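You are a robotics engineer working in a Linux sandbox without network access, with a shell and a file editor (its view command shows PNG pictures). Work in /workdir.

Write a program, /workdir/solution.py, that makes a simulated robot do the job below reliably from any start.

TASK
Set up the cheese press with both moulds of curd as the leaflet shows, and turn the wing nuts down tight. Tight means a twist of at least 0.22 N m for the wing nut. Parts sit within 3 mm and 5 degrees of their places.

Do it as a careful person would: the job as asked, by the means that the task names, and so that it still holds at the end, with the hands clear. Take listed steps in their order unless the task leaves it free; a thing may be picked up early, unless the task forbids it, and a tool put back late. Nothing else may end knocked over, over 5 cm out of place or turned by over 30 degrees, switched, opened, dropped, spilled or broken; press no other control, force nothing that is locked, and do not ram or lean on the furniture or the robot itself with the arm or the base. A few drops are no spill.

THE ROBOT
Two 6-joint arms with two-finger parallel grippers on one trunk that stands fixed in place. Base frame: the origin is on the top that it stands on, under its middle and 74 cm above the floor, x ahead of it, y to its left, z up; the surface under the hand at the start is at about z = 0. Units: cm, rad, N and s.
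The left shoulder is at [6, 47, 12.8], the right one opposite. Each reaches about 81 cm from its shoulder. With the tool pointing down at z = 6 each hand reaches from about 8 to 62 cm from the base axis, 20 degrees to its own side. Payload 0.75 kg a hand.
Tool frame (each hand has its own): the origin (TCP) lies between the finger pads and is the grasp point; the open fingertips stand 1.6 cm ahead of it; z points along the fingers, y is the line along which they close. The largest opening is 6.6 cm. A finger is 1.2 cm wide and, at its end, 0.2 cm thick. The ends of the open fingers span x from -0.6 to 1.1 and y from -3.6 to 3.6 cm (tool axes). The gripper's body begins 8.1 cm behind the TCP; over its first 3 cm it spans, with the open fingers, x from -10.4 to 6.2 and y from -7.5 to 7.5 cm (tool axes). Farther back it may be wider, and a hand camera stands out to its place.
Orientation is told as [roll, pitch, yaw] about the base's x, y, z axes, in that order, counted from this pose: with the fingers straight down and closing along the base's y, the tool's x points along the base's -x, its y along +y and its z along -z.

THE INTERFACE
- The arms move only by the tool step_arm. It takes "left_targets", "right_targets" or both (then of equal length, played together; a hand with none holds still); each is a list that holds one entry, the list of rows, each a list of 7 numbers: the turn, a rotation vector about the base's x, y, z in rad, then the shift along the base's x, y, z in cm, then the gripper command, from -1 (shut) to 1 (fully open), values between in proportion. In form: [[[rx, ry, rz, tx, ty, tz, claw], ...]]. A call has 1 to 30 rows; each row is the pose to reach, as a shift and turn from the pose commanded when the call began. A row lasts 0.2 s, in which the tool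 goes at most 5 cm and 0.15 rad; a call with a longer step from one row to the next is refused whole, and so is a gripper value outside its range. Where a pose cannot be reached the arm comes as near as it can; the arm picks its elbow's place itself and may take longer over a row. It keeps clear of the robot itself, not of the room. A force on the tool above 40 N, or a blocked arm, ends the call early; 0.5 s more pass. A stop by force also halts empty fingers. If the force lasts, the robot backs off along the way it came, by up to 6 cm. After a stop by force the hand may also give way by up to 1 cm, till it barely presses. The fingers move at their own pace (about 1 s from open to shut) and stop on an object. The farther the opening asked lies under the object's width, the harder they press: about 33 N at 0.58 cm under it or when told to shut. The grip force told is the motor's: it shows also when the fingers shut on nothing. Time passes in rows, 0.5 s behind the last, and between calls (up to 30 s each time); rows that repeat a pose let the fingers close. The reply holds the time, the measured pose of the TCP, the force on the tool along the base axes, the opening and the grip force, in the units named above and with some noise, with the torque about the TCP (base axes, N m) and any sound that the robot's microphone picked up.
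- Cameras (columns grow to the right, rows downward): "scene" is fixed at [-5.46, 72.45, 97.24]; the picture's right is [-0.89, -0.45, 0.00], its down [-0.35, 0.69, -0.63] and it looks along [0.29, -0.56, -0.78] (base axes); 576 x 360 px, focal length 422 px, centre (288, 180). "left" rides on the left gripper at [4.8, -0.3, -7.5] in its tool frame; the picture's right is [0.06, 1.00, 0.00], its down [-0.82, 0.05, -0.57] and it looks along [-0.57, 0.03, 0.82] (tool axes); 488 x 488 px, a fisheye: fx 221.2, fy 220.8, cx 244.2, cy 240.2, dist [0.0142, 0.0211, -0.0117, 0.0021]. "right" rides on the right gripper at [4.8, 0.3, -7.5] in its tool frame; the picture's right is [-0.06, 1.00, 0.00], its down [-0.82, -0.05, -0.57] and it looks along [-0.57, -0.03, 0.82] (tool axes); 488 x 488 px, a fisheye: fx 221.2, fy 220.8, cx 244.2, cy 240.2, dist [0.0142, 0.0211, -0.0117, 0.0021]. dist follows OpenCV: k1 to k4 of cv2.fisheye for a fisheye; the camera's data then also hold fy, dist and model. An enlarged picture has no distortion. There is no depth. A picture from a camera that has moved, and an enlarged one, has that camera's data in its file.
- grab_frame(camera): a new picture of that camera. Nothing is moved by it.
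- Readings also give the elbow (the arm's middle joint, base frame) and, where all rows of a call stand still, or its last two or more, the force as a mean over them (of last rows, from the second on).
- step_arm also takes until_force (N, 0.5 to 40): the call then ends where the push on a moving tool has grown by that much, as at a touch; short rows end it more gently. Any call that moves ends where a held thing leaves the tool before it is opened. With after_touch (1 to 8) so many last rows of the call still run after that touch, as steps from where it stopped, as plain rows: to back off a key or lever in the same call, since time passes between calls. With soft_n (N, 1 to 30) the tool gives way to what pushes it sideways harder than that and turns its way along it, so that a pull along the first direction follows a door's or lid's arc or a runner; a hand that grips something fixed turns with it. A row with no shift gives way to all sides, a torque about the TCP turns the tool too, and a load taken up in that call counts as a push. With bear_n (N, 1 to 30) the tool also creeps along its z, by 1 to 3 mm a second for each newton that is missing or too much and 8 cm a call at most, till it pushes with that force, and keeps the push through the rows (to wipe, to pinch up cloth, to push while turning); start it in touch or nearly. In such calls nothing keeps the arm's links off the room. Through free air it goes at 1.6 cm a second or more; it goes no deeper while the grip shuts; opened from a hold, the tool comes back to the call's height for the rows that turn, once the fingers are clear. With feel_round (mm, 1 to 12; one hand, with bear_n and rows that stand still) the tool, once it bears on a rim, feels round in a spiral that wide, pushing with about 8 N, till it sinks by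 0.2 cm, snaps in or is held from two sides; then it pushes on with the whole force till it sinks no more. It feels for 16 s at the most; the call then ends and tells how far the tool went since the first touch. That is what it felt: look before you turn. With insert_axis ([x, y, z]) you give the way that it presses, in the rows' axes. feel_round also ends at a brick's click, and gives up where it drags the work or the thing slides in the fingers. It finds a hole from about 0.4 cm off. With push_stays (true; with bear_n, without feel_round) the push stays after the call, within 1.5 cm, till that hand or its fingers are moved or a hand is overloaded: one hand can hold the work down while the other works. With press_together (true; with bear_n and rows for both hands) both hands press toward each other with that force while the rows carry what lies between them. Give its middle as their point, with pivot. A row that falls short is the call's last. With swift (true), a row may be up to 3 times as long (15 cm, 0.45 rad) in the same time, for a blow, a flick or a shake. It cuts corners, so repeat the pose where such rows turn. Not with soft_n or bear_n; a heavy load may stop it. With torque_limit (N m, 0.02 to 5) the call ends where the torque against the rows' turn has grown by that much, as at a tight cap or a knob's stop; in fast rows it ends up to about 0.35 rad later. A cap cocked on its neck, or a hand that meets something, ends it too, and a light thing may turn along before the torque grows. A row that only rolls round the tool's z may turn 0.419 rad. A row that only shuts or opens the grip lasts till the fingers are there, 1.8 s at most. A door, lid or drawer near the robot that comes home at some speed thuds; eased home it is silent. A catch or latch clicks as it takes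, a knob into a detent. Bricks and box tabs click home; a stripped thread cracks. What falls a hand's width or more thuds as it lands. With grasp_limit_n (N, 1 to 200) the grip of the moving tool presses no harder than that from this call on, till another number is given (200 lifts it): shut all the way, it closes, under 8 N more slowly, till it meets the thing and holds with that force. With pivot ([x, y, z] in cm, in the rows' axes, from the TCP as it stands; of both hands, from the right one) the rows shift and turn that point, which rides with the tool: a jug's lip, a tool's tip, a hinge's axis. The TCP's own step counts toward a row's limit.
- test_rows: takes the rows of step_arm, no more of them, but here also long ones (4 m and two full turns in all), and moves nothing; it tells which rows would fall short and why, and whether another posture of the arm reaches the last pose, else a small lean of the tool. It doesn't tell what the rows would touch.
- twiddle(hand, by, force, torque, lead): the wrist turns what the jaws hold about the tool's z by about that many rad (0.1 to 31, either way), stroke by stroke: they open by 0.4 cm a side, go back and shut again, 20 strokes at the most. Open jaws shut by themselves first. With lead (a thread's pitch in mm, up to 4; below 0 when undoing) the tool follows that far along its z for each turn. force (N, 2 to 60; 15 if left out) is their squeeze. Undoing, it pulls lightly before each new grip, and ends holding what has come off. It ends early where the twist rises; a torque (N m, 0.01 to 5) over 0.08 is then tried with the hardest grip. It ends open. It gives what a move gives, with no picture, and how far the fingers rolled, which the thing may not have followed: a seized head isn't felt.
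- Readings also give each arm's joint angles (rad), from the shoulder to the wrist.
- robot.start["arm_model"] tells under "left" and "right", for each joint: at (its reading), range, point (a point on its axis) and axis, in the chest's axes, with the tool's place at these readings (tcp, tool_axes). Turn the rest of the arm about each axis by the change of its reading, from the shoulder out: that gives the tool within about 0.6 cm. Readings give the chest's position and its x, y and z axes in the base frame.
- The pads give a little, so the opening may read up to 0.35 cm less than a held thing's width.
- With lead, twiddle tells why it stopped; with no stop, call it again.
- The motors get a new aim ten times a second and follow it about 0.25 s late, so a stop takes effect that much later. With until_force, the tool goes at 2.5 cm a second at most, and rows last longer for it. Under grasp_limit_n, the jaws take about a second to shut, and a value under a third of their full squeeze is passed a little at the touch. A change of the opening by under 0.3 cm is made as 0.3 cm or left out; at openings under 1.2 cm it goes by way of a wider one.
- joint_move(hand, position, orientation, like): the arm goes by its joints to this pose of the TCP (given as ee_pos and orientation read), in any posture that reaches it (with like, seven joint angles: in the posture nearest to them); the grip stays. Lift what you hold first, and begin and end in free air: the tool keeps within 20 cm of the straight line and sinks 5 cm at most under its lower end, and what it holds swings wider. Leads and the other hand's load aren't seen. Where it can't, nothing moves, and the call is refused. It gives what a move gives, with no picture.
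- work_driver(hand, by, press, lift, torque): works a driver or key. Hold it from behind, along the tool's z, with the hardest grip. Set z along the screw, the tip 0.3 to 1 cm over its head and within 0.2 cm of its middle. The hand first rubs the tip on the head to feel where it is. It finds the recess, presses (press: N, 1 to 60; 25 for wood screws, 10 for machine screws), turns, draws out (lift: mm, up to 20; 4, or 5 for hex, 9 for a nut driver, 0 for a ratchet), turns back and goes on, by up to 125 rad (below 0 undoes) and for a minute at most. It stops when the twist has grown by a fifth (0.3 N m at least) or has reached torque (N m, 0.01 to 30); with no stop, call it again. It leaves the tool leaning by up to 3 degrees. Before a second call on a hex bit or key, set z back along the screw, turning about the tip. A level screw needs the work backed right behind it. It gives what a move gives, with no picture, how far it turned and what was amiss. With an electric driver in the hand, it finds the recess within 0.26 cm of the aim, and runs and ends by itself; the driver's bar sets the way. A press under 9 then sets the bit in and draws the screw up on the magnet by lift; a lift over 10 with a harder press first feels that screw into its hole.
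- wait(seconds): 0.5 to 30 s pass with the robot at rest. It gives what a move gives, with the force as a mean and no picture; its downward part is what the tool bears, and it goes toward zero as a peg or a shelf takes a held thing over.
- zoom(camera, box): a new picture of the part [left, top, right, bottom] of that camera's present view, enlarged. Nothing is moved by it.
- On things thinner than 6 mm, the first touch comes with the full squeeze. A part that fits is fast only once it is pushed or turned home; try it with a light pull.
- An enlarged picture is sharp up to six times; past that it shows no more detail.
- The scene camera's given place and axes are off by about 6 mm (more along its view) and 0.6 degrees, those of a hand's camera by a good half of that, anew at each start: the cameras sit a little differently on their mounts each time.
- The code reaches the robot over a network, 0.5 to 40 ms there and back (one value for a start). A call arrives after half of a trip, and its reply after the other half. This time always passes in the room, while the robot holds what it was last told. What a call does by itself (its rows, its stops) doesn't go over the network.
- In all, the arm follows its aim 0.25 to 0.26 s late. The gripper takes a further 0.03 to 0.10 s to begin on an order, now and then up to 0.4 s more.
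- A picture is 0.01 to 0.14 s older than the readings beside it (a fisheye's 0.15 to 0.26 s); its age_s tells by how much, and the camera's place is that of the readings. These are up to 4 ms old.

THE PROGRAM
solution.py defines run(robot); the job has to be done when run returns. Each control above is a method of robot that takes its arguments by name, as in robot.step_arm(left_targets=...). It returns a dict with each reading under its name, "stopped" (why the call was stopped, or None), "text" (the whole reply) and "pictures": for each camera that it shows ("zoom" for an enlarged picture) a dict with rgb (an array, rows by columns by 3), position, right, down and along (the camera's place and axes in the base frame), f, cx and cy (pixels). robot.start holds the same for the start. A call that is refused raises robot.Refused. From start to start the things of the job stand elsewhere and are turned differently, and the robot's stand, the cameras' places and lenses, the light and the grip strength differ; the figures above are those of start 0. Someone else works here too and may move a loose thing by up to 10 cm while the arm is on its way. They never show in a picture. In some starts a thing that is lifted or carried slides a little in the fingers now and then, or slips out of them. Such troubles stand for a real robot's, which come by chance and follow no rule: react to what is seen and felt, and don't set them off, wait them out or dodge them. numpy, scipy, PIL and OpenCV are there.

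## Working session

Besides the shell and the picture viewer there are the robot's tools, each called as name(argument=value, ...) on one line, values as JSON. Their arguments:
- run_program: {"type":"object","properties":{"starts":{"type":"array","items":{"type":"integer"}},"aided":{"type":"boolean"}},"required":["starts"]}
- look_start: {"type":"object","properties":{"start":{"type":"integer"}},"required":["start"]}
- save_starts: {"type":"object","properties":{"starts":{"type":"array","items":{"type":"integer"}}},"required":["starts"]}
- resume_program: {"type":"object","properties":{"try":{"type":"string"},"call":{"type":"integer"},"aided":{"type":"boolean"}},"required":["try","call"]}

Start 0 reads:
time_s: 0.0
left_ee_pos: [29.36, 29.88, 33.6]
left_orientation: [0.011, 0.014, -0.002]
left_wrist_force: [-0.5, 0.1, -0.3]
left_torque: [0.0, -0.03, 0.01]
left_grip_width: 6.61
left_finger_force: 0.0
left_joint angles: [0.632, -0.161, 0.0, 1.384, 0.0, 1.936, 0.63]
left_elbow: [6.88, 46.3, 43.41]
right_ee_pos: [30.02, -46.98, 32.44]
right_orientation: [0.0, 0.016, 0.005]
right_wrist_force: [0.3, 0.1, -0.3]
right_torque: [0.0, -0.01, 0.0]
right_grip_width: 6.61
right_finger_force: 0.1
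right_joint angles: [0.0, -0.333, 0.0, 1.588, 0.0, 1.902, -0.005]
right_elbow: [1.81, -46.99, 43.1]
chest position: [-0.01, -0.0, 12.81]
chest axes: [[1.0, 0.0, 0.0], [0.0, 1.0, 0.0], [0.0, 0.0, 1.0]]
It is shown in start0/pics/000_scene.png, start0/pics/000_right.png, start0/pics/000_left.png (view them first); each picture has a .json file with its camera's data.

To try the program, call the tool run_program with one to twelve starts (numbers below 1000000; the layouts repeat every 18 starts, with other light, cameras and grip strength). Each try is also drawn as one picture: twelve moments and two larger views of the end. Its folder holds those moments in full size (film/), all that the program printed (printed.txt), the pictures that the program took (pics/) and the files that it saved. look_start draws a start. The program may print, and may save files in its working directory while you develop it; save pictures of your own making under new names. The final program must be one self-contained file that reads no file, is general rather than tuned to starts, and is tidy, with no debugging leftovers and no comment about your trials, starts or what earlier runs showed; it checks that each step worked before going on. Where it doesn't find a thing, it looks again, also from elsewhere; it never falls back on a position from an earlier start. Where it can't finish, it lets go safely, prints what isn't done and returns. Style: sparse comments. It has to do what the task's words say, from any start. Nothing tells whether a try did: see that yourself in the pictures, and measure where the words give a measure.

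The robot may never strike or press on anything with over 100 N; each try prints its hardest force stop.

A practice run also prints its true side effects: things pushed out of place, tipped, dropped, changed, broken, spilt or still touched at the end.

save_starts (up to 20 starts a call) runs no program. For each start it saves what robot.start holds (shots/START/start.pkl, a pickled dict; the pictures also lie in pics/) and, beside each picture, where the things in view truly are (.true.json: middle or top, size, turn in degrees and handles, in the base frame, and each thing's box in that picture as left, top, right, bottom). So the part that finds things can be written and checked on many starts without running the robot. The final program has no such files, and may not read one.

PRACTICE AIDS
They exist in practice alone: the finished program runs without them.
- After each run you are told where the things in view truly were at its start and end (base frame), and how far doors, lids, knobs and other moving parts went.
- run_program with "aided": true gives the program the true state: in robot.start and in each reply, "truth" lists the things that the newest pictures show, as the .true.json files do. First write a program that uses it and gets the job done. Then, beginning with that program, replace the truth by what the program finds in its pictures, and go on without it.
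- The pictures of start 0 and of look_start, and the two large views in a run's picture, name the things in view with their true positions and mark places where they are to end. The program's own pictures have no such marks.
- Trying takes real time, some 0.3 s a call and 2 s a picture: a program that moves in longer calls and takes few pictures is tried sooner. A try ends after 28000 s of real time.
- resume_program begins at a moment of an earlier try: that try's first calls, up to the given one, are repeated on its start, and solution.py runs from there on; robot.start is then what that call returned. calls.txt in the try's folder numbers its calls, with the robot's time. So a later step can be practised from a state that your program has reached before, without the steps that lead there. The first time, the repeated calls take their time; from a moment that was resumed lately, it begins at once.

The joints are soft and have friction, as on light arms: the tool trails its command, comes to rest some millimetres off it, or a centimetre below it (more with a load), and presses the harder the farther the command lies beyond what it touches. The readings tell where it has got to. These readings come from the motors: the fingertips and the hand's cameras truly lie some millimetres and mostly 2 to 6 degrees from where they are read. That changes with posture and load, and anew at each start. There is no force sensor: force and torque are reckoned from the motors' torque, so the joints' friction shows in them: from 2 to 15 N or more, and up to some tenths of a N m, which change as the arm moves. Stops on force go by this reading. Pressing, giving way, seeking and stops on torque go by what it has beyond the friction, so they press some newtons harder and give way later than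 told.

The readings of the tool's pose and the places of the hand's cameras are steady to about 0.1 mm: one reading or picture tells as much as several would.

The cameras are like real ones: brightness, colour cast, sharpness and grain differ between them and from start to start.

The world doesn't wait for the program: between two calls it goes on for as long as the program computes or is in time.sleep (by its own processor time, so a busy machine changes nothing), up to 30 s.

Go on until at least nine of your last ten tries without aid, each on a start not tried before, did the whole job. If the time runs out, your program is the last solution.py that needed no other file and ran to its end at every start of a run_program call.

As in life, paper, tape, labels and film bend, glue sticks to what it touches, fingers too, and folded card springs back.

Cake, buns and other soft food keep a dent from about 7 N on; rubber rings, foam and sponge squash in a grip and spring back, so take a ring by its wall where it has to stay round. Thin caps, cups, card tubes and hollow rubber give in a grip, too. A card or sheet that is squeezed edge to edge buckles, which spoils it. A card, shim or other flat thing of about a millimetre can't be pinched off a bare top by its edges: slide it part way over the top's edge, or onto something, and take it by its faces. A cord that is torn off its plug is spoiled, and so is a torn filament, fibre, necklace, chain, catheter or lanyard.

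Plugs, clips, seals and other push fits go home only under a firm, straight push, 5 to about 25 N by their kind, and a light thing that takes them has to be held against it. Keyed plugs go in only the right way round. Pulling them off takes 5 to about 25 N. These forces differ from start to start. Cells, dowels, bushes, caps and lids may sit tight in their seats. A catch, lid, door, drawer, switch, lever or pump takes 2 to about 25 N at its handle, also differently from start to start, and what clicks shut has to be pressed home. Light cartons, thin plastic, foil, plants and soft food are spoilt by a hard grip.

```bash
cd /workdir; ls -laR . | head -50; cat start0/pics/*.json; nproc; free -g; python3 -c "import cv2, scipy, numpy; print(cv2.__version__, scipy.__version__, numpy.__version__)"
```

```text
.:
total 16
drwxr-xr-x  4 agent agent 4096 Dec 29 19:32 .
drwxr-xr-x 22 root  root  4096 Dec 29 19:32 ..
drwxr-xr-x  2 agent agent 4096 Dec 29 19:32 pics
drwxr-xr-x  3 agent agent 4096 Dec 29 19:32 start0

./pics:
total 8
drwxr-xr-x 2 agent agent 4096 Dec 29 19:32 .
drwxr-xr-x 4 agent agent 4096 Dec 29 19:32 ..

./start0:
total 12
drwxr-xr-x 3 agent agent 4096 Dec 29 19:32 .
drwxr-xr-x 4 agent agent 4096 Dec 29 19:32 ..
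drwxr-xr-x 2 agent agent 4096 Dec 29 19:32 pics

./start0/pics:
total 928
drwxr-xr-x 2 agent agent   4096 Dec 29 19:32 .
drwxr-xr-x 3 agent agent   4096 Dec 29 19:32 ..
-rw-r--r-- 1 agent agent    269 Jan  1  1970 000_left.json
-rw-r--r-- 1 agent agent 356858 Jan  1  1970 000_left.png
-rw-r--r-- 1 agent agent    271 Jan  1  1970 000_right.json
-rw-r--r-- 1 agent agent 268557 Jan  1  1970 000_right.png
-rw-r--r-- 1 agent agent    195 Jan  1  1970 000_scene.json
-rw-r--r-- 1 agent agent 298901 Jan  1  1970 000_scene.png
{"position": [24.71, 29.56, 41.1], "right": [-0.0577, 0.9983, 0.0103], "down": [0.8247, 0.0419, 0.564], "along": [0.5626, 0.0411, -0.8257], "f": 221.2, "cx": 244.2, "cy": 240.2, "fy": 220.8, "dist": [0.0142, 0.0211, -0.0117, 0.0021], "model": "fisheye", "age_s": 0.242}{"position": [25.3, -46.7, 39.98], "right": [0.0554, 0.9985, -0.0027], "down": [0.8259, -0.0443, 0.562], "along": [0.5611, -0.0334, -0.8271], "f": 221.2, "cx": 244.2, "cy": 240.2, "fy": 220.8, "dist": [0.0142, 0.0211, -0.0117, 0.0021], "model": "fisheye", "age_s": 0.226}{"position": [-5.46, 72.45, 97.24], "right": [-0.8909, -0.4543, 0.0], "down": [-0.3521, 0.6906, -0.6318], "along": [0.287, -0.5628, -0.7752], "f": 422.1, "cx": 288.0, "cy": 180.0, "age_s": 0.052}2
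               total        used        free      shared  buff/cache   available
Mem:               3           0           3           0           0           3
Swap:              0           0           0
4.12.0 1.16.1 2.3.5
```

View /workdir/start0/pics/000_scene.png

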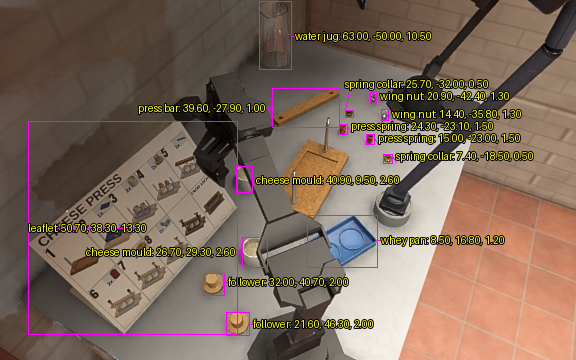

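View /workdir/start0/pics/000_right.png

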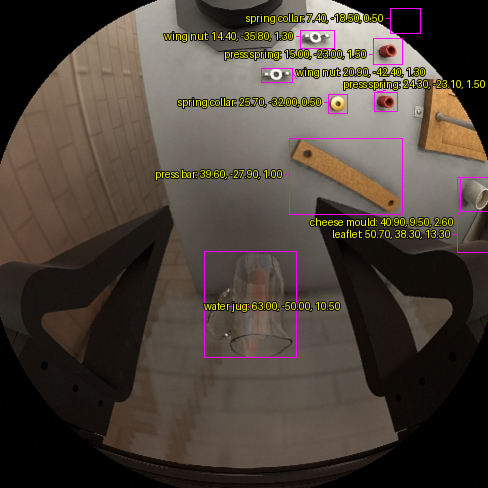

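View /workdir/start0/pics/000_left.png

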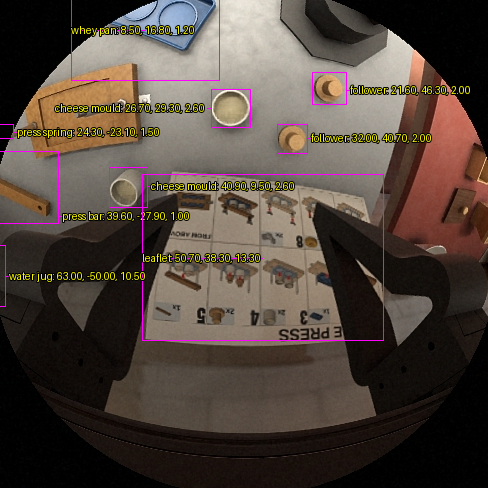

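save_starts(starts=[0,1,2,3,4,5,6,7,8,9,10,11,12,13,14,15,16,17])

```text
shots/0: start.pkl, pics/000_scene.true.json, pics/000_right.true.json, pics/000_left.true.json
shots/1: start.pkl, pics/000_scene.true.json, pics/000_right.true.json, pics/000_left.true.json
shots/2: start.pkl, pics/000_scene.true.json, pics/000_right.true.json, pics/000_left.true.json
shots/3: start.pkl, pics/000_scene.true.json, pics/000_right.true.json, pics/000_left.true.json
shots/4: start.pkl, pics/000_scene.true.json, pics/000_right.true.json, pics/000_left.true.json
shots/5: start.pkl, pics/000_scene.true.json, pics/000_right.true.json, pics/000_left.true.json
shots/6: start.pkl, pics/000_scene.true.json, pics/000_right.true.json, pics/000_left.true.json
shots/7: start.pkl, pics/000_scene.true.json, pics/000_right.true.json, pics/000_left.true.json
shots/8: start.pkl, pics/000_scene.true.json, pics/000_right.true.json, pics/000_left.true.json
shots/9: start.pkl, pics/000_scene.true.json, pics/000_right.true.json, pics/000_left.true.json
shots/10: start.pkl, pics/000_scene.true.json, pics/000_right.true.json, pics/000_left.true.json
shots/11: start.pkl, pics/000_scene.true.json, pics/000_right.true.json, pics/000_left.true.json
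shots/12: start.pkl, pics/000_scene.true.json, pics/000_right.true.json, pics/000_left.true.json
shots/13: start.pkl, pics/000_scene.true.json, pics/000_right.true.json, pics/000_left.true.json
shots/14: start.pkl, pics/000_scene.true.json, pics/000_right.true.json, pics/000_left.true.json
shots/15: start.pkl, pics/000_scene.true.json, pics/000_right.true.json, pics/000_left.true.json
shots/16: start.pkl, pics/000_scene.true.json, pics/000_right.true.json, pics/000_left.true.json
shots/17: start.pkl, pics/000_scene.true.json, pics/000_right.true.json, pics/000_left.true.json
```

```bash
cd /workdir; cat > solution.py <<'E'
import numpy as np, cv2
def run(robot):
    s=robot.start
    print({k:v for k,v in s.items() if k not in('pictures',)})
    r=robot.step_arm(left_targets=[[[0,0,0,-2*i,2*i,0,1] for i in range(1,9)]])
    print({k:v for k,v in r.items() if k not in('pictures',)}, r['pictures'].keys())
    r=robot.zoom(camera='scene',box=[20,110,250,340])
    print(r['text'],{k:(v if k!='rgb' else v.shape) for k,v in r['pictures']['zoom'].items()})
    for b in ([20,190,140,310],[80,220,200,340],[70,140,190,260],[130,110,250,230],[120,170,240,290],[270,100,370,220],[310,200,390,280],[320,80,410,170],[190,220,290,340]):
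        robot.zoom(camera='scene',box=b)
E
```

```text
(no output)
```

run_program(starts=[0], aided=true)

```text
start 0: the program ran to its end; ended at 2 s after 11 calls; force stops 0; side effects: none; picture: runs/002_start0/film.png
truly, at the start (base frame, cm): whey pan middle [8.5, 16.8, 1.2], turned -119.0 degrees; press bar middle [39.6, -27.9, 1.0], turned -117.0 degrees; cheese mould middle [40.9, 9.5, 2.6], turned -82.0 degrees; follower middle [32.0, 40.7, 2.0], turned -88.0 degrees; press spring middle [15.0, -23.0, 1.5], turned -104.0 degrees; spring collar middle [7.4, -18.5, 0.5], turned -107.0 degrees; cheese mould middle [26.7, 29.3, 2.6], turned -77.0 degrees; follower middle [21.6, 46.3, 2.0], turned -92.0 degrees; press spring middle [24.3, -23.1, 1.5], turned -100.0 degrees; spring collar middle [25.7, -32.0, 0.5], turned -130.0 degrees; wing nut middle [14.4, -35.8, 1.3], turned -85.0 degrees; wing nut middle [20.9, -42.4, 1.3], turned -88.0 degrees; leaflet middle [50.7, 38.3, 13.3], turned -96.0 degrees; water jug middle [63.0, -50.0, 10.5], turned -75.0 degrees
truly, at the end (base frame, cm): whey pan middle [8.5, 16.8, 1.2], turned -119.0 degrees; press bar middle [39.6, -27.9, 1.0], turned -117.0 degrees; cheese mould middle [40.9, 9.5, 2.6], turned -82.0 degrees; follower middle [32.0, 40.7, 2.0], turned -88.0 degrees; press spring middle [15.0, -23.0, 1.5], turned -104.0 degrees; spring collar middle [7.4, -18.5, 0.5], turned -107.0 degrees; cheese mould middle [26.7, 29.3, 2.6], turned -77.0 degrees; follower middle [21.6, 46.3, 2.0], turned -92.0 degrees; press spring middle [24.3, -23.1, 1.5], turned -100.0 degrees; spring collar middle [25.7, -32.0, 0.5], turned -130.0 degrees; wing nut middle [14.4, -35.8, 1.3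], turned -85.0 degrees; wing nut middle [20.9, -42.4, 1.3], turned -88.0 degrees; water jug middle [63.0, -50.0, 10.5], turned -75.0 degrees
2, 0.03, 0.0], 'right_grip_width': 6.61, 'right_finger_force': 0.1, 'right_joint angles': [0.0, -0.333, 0.0, 1.588, 0.0, 1.901, -0.005], 'right_elbow': [1.81, -46.99, 43.1], "left joints allow a turn about the tool's z of": [3.142, -2.793], 'chest position': [-0.01, -0.0, 12.81], 'chest axes': [[1.0, 0.0, 0.0], [0.0, 1.0, 0.0], [0.0, 0.0, 1.0]], 'truth': [{'name': 'whey pan', 'centre': [8.5, 16.8, 1.2], 'size': [17.0, 10.0, 2.4], 'yaw': -119.0, 'tilt': 0, 'foot_top_z': [0.0, 2.4], 'handles': [[4.3, 19.1, 1.8]]}, {'name': 'press bar', 'centre': [39.6, -27.9, 1.0], 'size': [26.0, 3.6, 2.0], 'yaw': -117.0, 'tilt': 0, 'foot_top_z': [0.0, 2.0]}, {'name': 'cheese mould', 'centre': [40.9, 9.5, 2.6], 'size': [5.8, 5.8, 5.2], 'yaw': -82.0, 'tilt': 0, 'foot_top_z': [0.0, 5.2]}, {'name': 'follower', 'centre': [32.0, 40.7, 2.0], 'size': [5.0, 5.0, 4.0], 'yaw': -88.0, 'tilt': 0, 'foot_top_z': [0.0, 4.0]}, {'name': 'press spring', 'centre': [15.0, -23.0, 1.5], 'size': [2.2, 2.1, 3.0], 'yaw': -104.0, 'tilt': 0, 'foot_top_z': [0.0, 3.0]}, {'name': 'spring collar', 'centre': [7.4, -18.5, 0.5], 'size': [2.6, 2.5, 1.0], 'yaw': -107.0, 'tilt': 0, 'foot_top_z': [0.0, 1.0], 'handles': [[7.4, -18.5, 0.5]]}, {'name': 'cheese mould', 'centre': [26.7, 29.3, 2.6], 'size': [5.8, 5.8, 5.2], 'yaw': -77.0, 'tilt': 0, 'foot_top_z': [0.0, 5.2]}, {'name': 'follower', 'centre': [21.6, 46.3, 2.0], 'size': [5.0, 5.0, 4.0], 'yaw': -92.0, 'tilt': 0, 'foot_top_z': [0.0, 4.0]}, {'name': 'press spring', 'centre': [24.3, -23.1, 1.5], 'size': [2.2, 2.1, 3.0], 'yaw': -100.0, 'tilt': 0, 'foot_top_z': [0.0, 3.0]}, {'name': 'spring collar', 'centre': [25.7, -32.0, 0.5], 'size':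 [2.6, 2.5, 1.0], 'yaw': -130.0, 'tilt': 0, 'foot_top_z': [0.0, 1.0], 'handles': [[25.7, -32.0, 0.5]]}, {'name': 'wing nut', 'centre': [14.4, -35.8, 1.3], 'size': [4.4, 1.8, 2.5], 'yaw': -85.0, 'tilt': 0, 'foot_top_z': [0.0, 2.5]}, {'name': 'wing nut', 'centre': [20.9, -42.4, 1.3], 'size': [4.4, 1.8, 2.5], 'yaw': -88.0, 'tilt': 0, 'foot_top_z': [0.0, 2.5]}, {'name': 'water jug', 'centre': [63.0, -50.0, 10.5], 'size': [17.5, 11.9, 21.0], 'yaw': -75.0, 'tilt': 0, 'foot_top_z': [0.0, 21.0], 'handles': [[65.1, -57.8, 13.4]]}]} dict_keys([])
1.57 times; it has an f, cx and cy of its own {'position': array([-5.46, 72.45, 97.24]), 'right': array([-0.8909, -0.4543,  0.    ]), 'down': array([-0.3521,  0.6906, -0.6318]), 'along': array([ 0.287 , -0.5628, -0.7752]), 'f': 660.7, 'cx': 450.8, 'cy': 109.6, 'age_s': 0.031, 'rgb': (360, 576, 3)}
```

```bash
cd /workdir; ls runs/002_start0 runs/002_start0/*/; head -c 5000 runs/002_start0/printed.txt; echo; cat runs/002_start0/calls.txt; cat shots/0/pics/000_scene.true.json
```

```text
runs/002_start0:
calls.txt
film
film.png
pics
printed.txt
solution.py

runs/002_start0/film/:
00_0s.png
01_0s.png
02_0s.png
03_0s.png
04_0s.png
05_0s.png
06_2s.png
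07_2s.png
08_2s.png
09_2s.png
10_2s.png
11_2s.png

runs/002_start0/pics/:
000_left.json
000_left.png
000_right.json
000_right.png
000_scene.json
000_scene.png
002_zoom.json
002_zoom.png
003_zoom.json
003_zoom.png
004_zoom.json
004_zoom.png
005_zoom.json
005_zoom.png
006_zoom.json
006_zoom.png
007_zoom.json
007_zoom.png
008_zoom.json
008_zoom.png
009_zoom.json
009_zoom.png
010_zoom.json
010_zoom.png
011_zoom.json
011_zoom.png
{'stopped': None, 'text': 'time_s: 0.0\nleft_ee_pos: [29.36, 29.88, 33.6]\nleft_orientation: [0.011, 0.014, -0.002]\nleft_wrist_force: [-0.5, 0.1, -0.3]\nleft_torque: [0.0, -0.03, 0.01]\nleft_grip_width: 6.61\nleft_finger_force: 0.0\nleft_joint angles: [0.632, -0.161, 0.0, 1.384, 0.0, 1.936, 0.63]\nleft_elbow: [6.88, 46.3, 43.41]\nright_ee_pos: [30.02, -46.98, 32.44]\nright_orientation: [0.0, 0.016, 0.005]\nright_wrist_force: [0.3, 0.1, -0.3]\nright_torque: [0.0, -0.01, 0.0]\nright_grip_width: 6.61\nright_finger_force: 0.1\nright_joint angles: [0.0, -0.333, 0.0, 1.588, 0.0, 1.902, -0.005]\nright_elbow: [1.81, -46.99, 43.1]\nchest position: [-0.01, -0.0, 12.81]\nchest axes: [[1.0, 0.0, 0.0], [0.0, 1.0, 0.0], [0.0, 0.0, 1.0]]', 'time_s': 0.0, 'left_ee_pos': [29.36, 29.88, 33.6], 'left_orientation': [0.011, 0.014, -0.002], 'left_wrist_force': [-0.5, 0.1, -0.3], 'left_torque': [0.0, -0.03, 0.01], 'left_grip_width': 6.61, 'left_finger_force': 0.0, 'left_joint angles': [0.632, -0.161, 0.0, 1.384, 0.0, 1.936, 0.63], 'left_elbow': [6.88, 46.3, 43.41], 'right_ee_pos': [30.02, -46.98, 32.44], 'right_orientation': [0.0, 0.016, 0.005], 'right_wrist_force': [0.3, 0.1, -0.3], 'right_torque': [0.0, -0.01, 0.0], 'right_grip_width': 6.61, 'right_finger_force': 0.1, 'right_joint angles': [0.0, -0.333, 0.0, 1.588, 0.0, 1.902, -0.005], 'right_elbow': [1.81, -46.99, 43.1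], 'chest position': [-0.01, -0.0, 12.81], 'chest axes': [[1.0, 0.0, 0.0], [0.0, 1.0, 0.0], [0.0, 0.0, 1.0]], 'truth': [{'name': 'whey pan', 'centre': [8.5, 16.8, 1.2], 'size': [17.0, 10.0, 2.4], 'yaw': -119.0, 'tilt': 0, 'foot_top_z': [0.0, 2.4], 'handles': [[4.3, 19.1, 1.8]]}, {'name': 'press bar', 'centre': [39.6, -27.9, 1.0], 'size': [26.0, 3.6, 2.0], 'yaw': -117.0, 'tilt': 0, 'foot_top_z': [0.0, 2.0]}, {'name': 'cheese mould', 'centre': [40.9, 9.5, 2.6], 'size': [5.8, 5.8, 5.2], 'yaw': -82.0, 'tilt': 0, 'foot_top_z': [0.0, 5.2]}, {'name': 'follower', 'centre': [32.0, 40.7, 2.0], 'size': [5.0, 5.0, 4.0], 'yaw': -88.0, 'tilt': 0, 'foot_top_z': [0.0, 4.0]}, {'name': 'press spring', 'centre': [15.0, -23.0, 1.5], 'size': [2.2, 2.1, 3.0], 'yaw': -104.0, 'tilt': 0, 'foot_top_z': [0.0, 3.0]}, {'name': 'spring collar', 'centre': [7.4, -18.5, 0.5], 'size': [2.6, 2.5, 1.0], 'yaw': -107.0, 'tilt': 0, 'foot_top_z': [0.0, 1.0], 'handles': [[7.4, -18.5, 0.5]]}, {'name': 'cheese mould', 'centre': [26.7, 29.3, 2.6], 'size': [5.8, 5.8, 5.2], 'yaw': -77.0, 'tilt': 0, 'foot_top_z': [0.0, 5.2]}, {'name': 'follower', 'centre': [21.6, 46.3, 2.0], 'size': [5.0, 5.0, 4.0], 'yaw': -92.0, 'tilt': 0, 'foot_top_z': [0.0, 4.0]}, {'name': 'press spring', 'centre': [24.3, -23.1, 1.5], 'size': [2.2, 2.1, 3.0], 'yaw': -100.0, 'tilt': 0, 'foot_top_z': [0.0, 3.0]}, {'name': 'spring collar', 'centre': [25.7, -32.0, 0.5], 'size': [2.6, 2.5, 1.0], 'yaw': -130.0, 'tilt': 0, 'foot_top_z': [0.0, 1.0], 'handles': [[25.7, -32.0, 0.5]]}, {'name': 'wing nut', 'centre': [14.4, -35.8, 1.3], 'size': [4.4, 1.8, 2.5], 'yaw': -85.0, 'tilt': 0, 'foot_top_z': [0.0, 2.5]}, {'name': 'wing nut', 'centre': [20.9, -42.4, 1.3], 'size': [4.4, 1.8, 2.5], 'yaw': -88.0, 'tilt': 0, 'foot_top_z': [0.0, 2.5]}, {'name': 'leaflet', 'centre':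 [50.7, 38.3, 13.3], 'size': [42.0, 19.3, 26.5], 'yaw': -96.0, 'tilt': 0, 'foot_top_z': [0.0, 26.5]}, {'name': 'water jug', 'centre': [63.0, -50.0, 10.5], 'size': [17.5, 11.9, 21.0], 'yaw': -75.0, 'tilt': 0, 'foot_top_z': [0.0, 21.0], 'handles': [[65.1, -57.8, 13.4]]}], 'arm_model': {'left': {'at': [0.63216, -0.15987, 0.0, 1.38387, 0.00035, 1.93592, 0.63024], 'range': [[-3.05433, 3.05433], [-1.81514, 1.22173], [0.0, 0.0], [0.03491, 3.10669], [-3.05433, 3.05433], [-1.8326, 2.19911], [-3.05433, 3.05433]], 'point': [[6.0, 47.0, -4.8], [6.0, 47.0, 0.0], [6.0, 47.0, 0.0], [6.89, 46.35, 30.57], [22.06, 35.23, 37.37], [29.65, 29.68, 40.77], [29.5, 29.79, 30.29]], 'axis': [[0.0, 0.0, -1.0], [0.5909, 0.8067, 0.0], [0.0, 0.0, 0.0], [0.5909, 0.8067, 0.0], [-0.7587, 0.5557, -0.3399], [0.591, 0.8067, -0.0003], [0.0149, -0.0106, 0.9998]], 'slides': [False, False, False, False, False, False, False], 'tcp': [29.36, 29.89, 20.79], 'tool_axes': [[-0.9999, 0.0012, 0.0142], [0.0014, 0.9999, 0.0106], [-0.0141, 0.0106, -0.9998]]}, 'right': {'at': [0.00035, -0.33283, 0.0, 1.58825, -0.00035, 1.90258, -0.00576], 'range': [[-3.05433, 3.05433], [-1.81514, 1.22173], [0.0, 0.0], [0.03491, 3.10669], [-3.05433, 3.05433], [-1.8326, 2.19911], [-3.05433, 3.05433]], 'point': [[6.0, -47.0, -4.8], [6.0, -47.0, 0.0], [6.0, -47.0, 0.0], [1.83, -47.0, 30.3], [20.84, -46.99, 36.5], [30.35, -46.99, 39.61], [30.18, -46.99, 29.13]], 'axis': [[0.0, 0.0, 1.0], [-0.0004, 1.0, 0.0], [0.0, 0.0, 0.0], [-0.0004, 1.0, 0.0], [0.9507, 0.0003, 0.3101], [-0.0003, 1.0, -0.0003], [-0.0165, -0.0003, -0.9999]], 'slides': [False, False, False, False, False, False, False], 'tcp': [30.03, -47.0, 19.63], 'tool_axes': [[-0.9999, -0.0051, 0.0157], [-0.0051, 1.0, -0.0002], [-0.0157, -0.0003, -0.9999]]}}}
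{'stopped': None, 'text': "time_s: 2.1\nleft_ee_po
1 2.1 s step_arm
2 2.1 s zoom
3 2.2 s zoom
4 2.2 s zoom
5 2.2 s zoom
6 2.2 s zoom
7 2.2 s zoom
8 2.2 s zoom
9 2.2 s zoom
10 2.3 s zoom
11 2.3 s zoom
{"time_s": 0.0, "things": [{"name": "whey pan", "centre": [8.5, 16.8, 1.2], "size": [17.0, 10.0, 2.4], "yaw": -119.0, "tilt": 0, "foot_top_z": [0.0, 2.4], "handles": [[4.3, 19.1, 1.8]], "box": [307, 215, 377, 267]}, {"name": "press bar", "centre": [39.6, -27.9, 1.0], "size": [26.0, 3.6, 2.0], "yaw": -117.0, "tilt": 0, "foot_top_z": [0.0, 2.0], "box": [272, 88, 339, 127]}, {"name": "cheese mould", "centre": [40.9, 9.5, 2.6], "size": [5.8, 5.8, 5.2], "yaw": -82.0, "tilt": 0, "foot_top_z": [0.0, 5.2], "box": [236, 166, 252, 192]}, {"name": "follower", "centre": [32.0, 40.7, 2.0], "size": [5.0, 5.0, 4.0], "yaw": -88.0, "tilt": 0, "foot_top_z": [0.0, 4.0], "box": [203, 273, 224, 295]}, {"name": "press spring", "centre": [15.0, -23.0, 1.5], "size": [2.2, 2.1, 3.0], "yaw": -104.0, "tilt": 0, "foot_top_z": [0.0, 3.0], "box": [366, 134, 374, 144]}, {"name": "spring collar", "centre": [7.4, -18.5, 0.5], "size": [2.6, 2.5, 1.0], "yaw": -107.0, "tilt": 0, "foot_top_z": [0.0, 1.0], "handles": [[7.4, -18.5, 0.5]], "box": [383, 154, 392, 163]}, {"name": "cheese mould", "centre": [26.7, 29.3, 2.6], "size": [5.8, 5.8, 5.2], "yaw": -77.0, "tilt": 0, "foot_top_z": [0.0, 5.2], "box": [242, 237, 267, 267]}, {"name": "follower", "centre": [21.6, 46.3, 2.0], "size": [5.0, 5.0, 4.0], "yaw": -92.0, "tilt": 0, "foot_top_z": [0.0, 4.0], "box": [226, 312, 249, 335]}, {"name": "press spring", "centre": [24.3, -23.1, 1.5], "size": [2.2, 2.1, 3.0], "yaw": -100.0, "tilt": 0, "foot_top_z": [0.0, 3.0], "box": [339, 124, 347, 134]}, {"name": "spring collar", "centre": [25.7, -32.0, 0.5], "size": [2.6, 2.5, 1.0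], "yaw": -130.0, "tilt": 0, "foot_top_z": [0.0, 1.0], "handles": [[25.7, -32.0, 0.5]], "box": [345, 110, 353, 117]}, {"name": "wing nut", "centre": [14.4, -35.8, 1.3], "size": [4.4, 1.8, 2.5], "yaw": -85.0, "tilt": 0, "foot_top_z": [0.0, 2.5], "box": [381, 109, 388, 120]}, {"name": "wing nut", "centre": [20.9, -42.4, 1.3], "size": [4.4, 1.8, 2.5], "yaw": -88.0, "tilt": 0, "foot_top_z": [0.0, 2.5], "box": [370, 92, 376, 103]}, {"name": "leaflet", "centre": [50.7, 38.3, 13.3], "size": [42.0, 19.3, 26.5], "yaw": -96.0, "tilt": 0, "foot_top_z": [0.0, 26.5], "box": [28, 121, 237, 334]}, {"name": "water jug", "centre": [63.0, -50.0, 10.5], "size": [17.5, 11.9, 21.0], "yaw": -75.0, "tilt": 0, "foot_top_z": [0.0, 21.0], "handles": [[65.1, -57.8, 13.4]], "box": [259, 1, 291, 69]}]}
```

View /workdir/runs/002_start0/film.png

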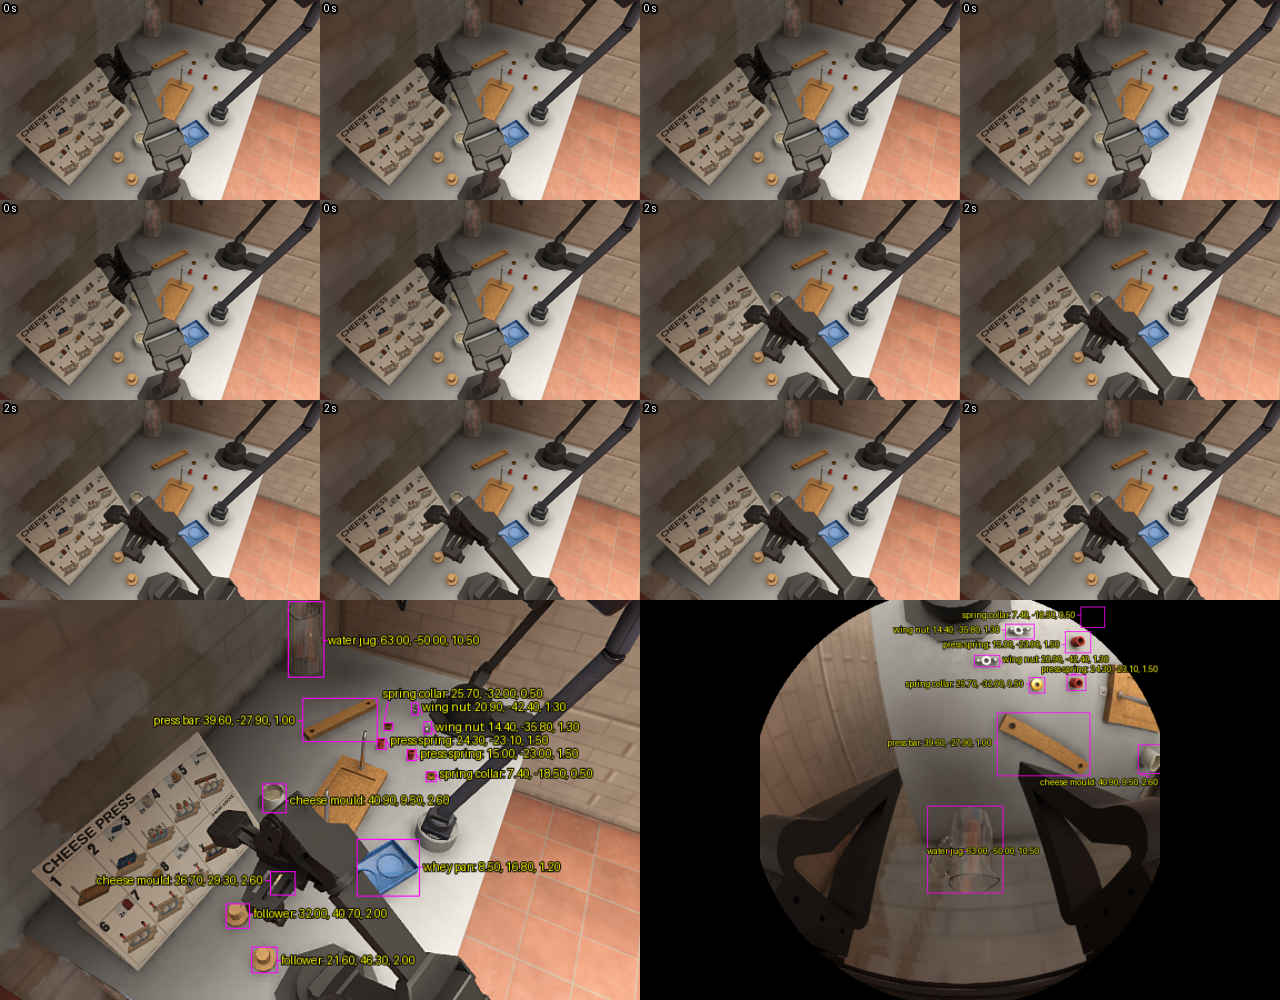

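```bash
cd /workdir; mkdir -p tmp; cat > mont.py <<'E'
import sys, cv2, numpy as np
def mont(files,out,cols=2,scale=1.0):
    ims=[cv2.imread(f) if isinstance(f,str) else f for f in files]
    ims=[cv2.resize(i,None,fx=scale,fy=scale,interpolation=cv2.INTER_CUBIC if scale>1 else cv2.INTER_AREA) for i in ims]
    h=max(i.shape[0] for i in ims); w=max(i.shape[1] for i in ims)
    rows=(len(ims)+cols-1)//cols
    M=np.zeros((rows*h,cols*w,3),np.uint8)
    for k,i in enumerate(ims):
        M[k//cols*h:k//cols*h+i.shape[0],k%cols*w:k%cols*w+i.shape[1]]=i
        if isinstance(files[k],str): cv2.putText(M,files[k].split('/')[-1][:-4],(k%cols*w+3,k//cols*h+14),0,0.45,(0,255,255),1)
    cv2.imwrite(out,M)
if __name__=='__main__':
    mont(sys.argv[4:],sys.argv[1],int(sys.argv[2]),float(sys.argv[3]))
E
python3 mont.py tmp/a.png 2 1.3 runs/002_start0/pics/00[2-7]_zoom.png; python3 mont.py tmp/b.png 2 1.2 runs/002_start0/pics/00[89]_zoom.png runs/002_start0/pics/01*_zoom.png
```

```text
(no output)
```

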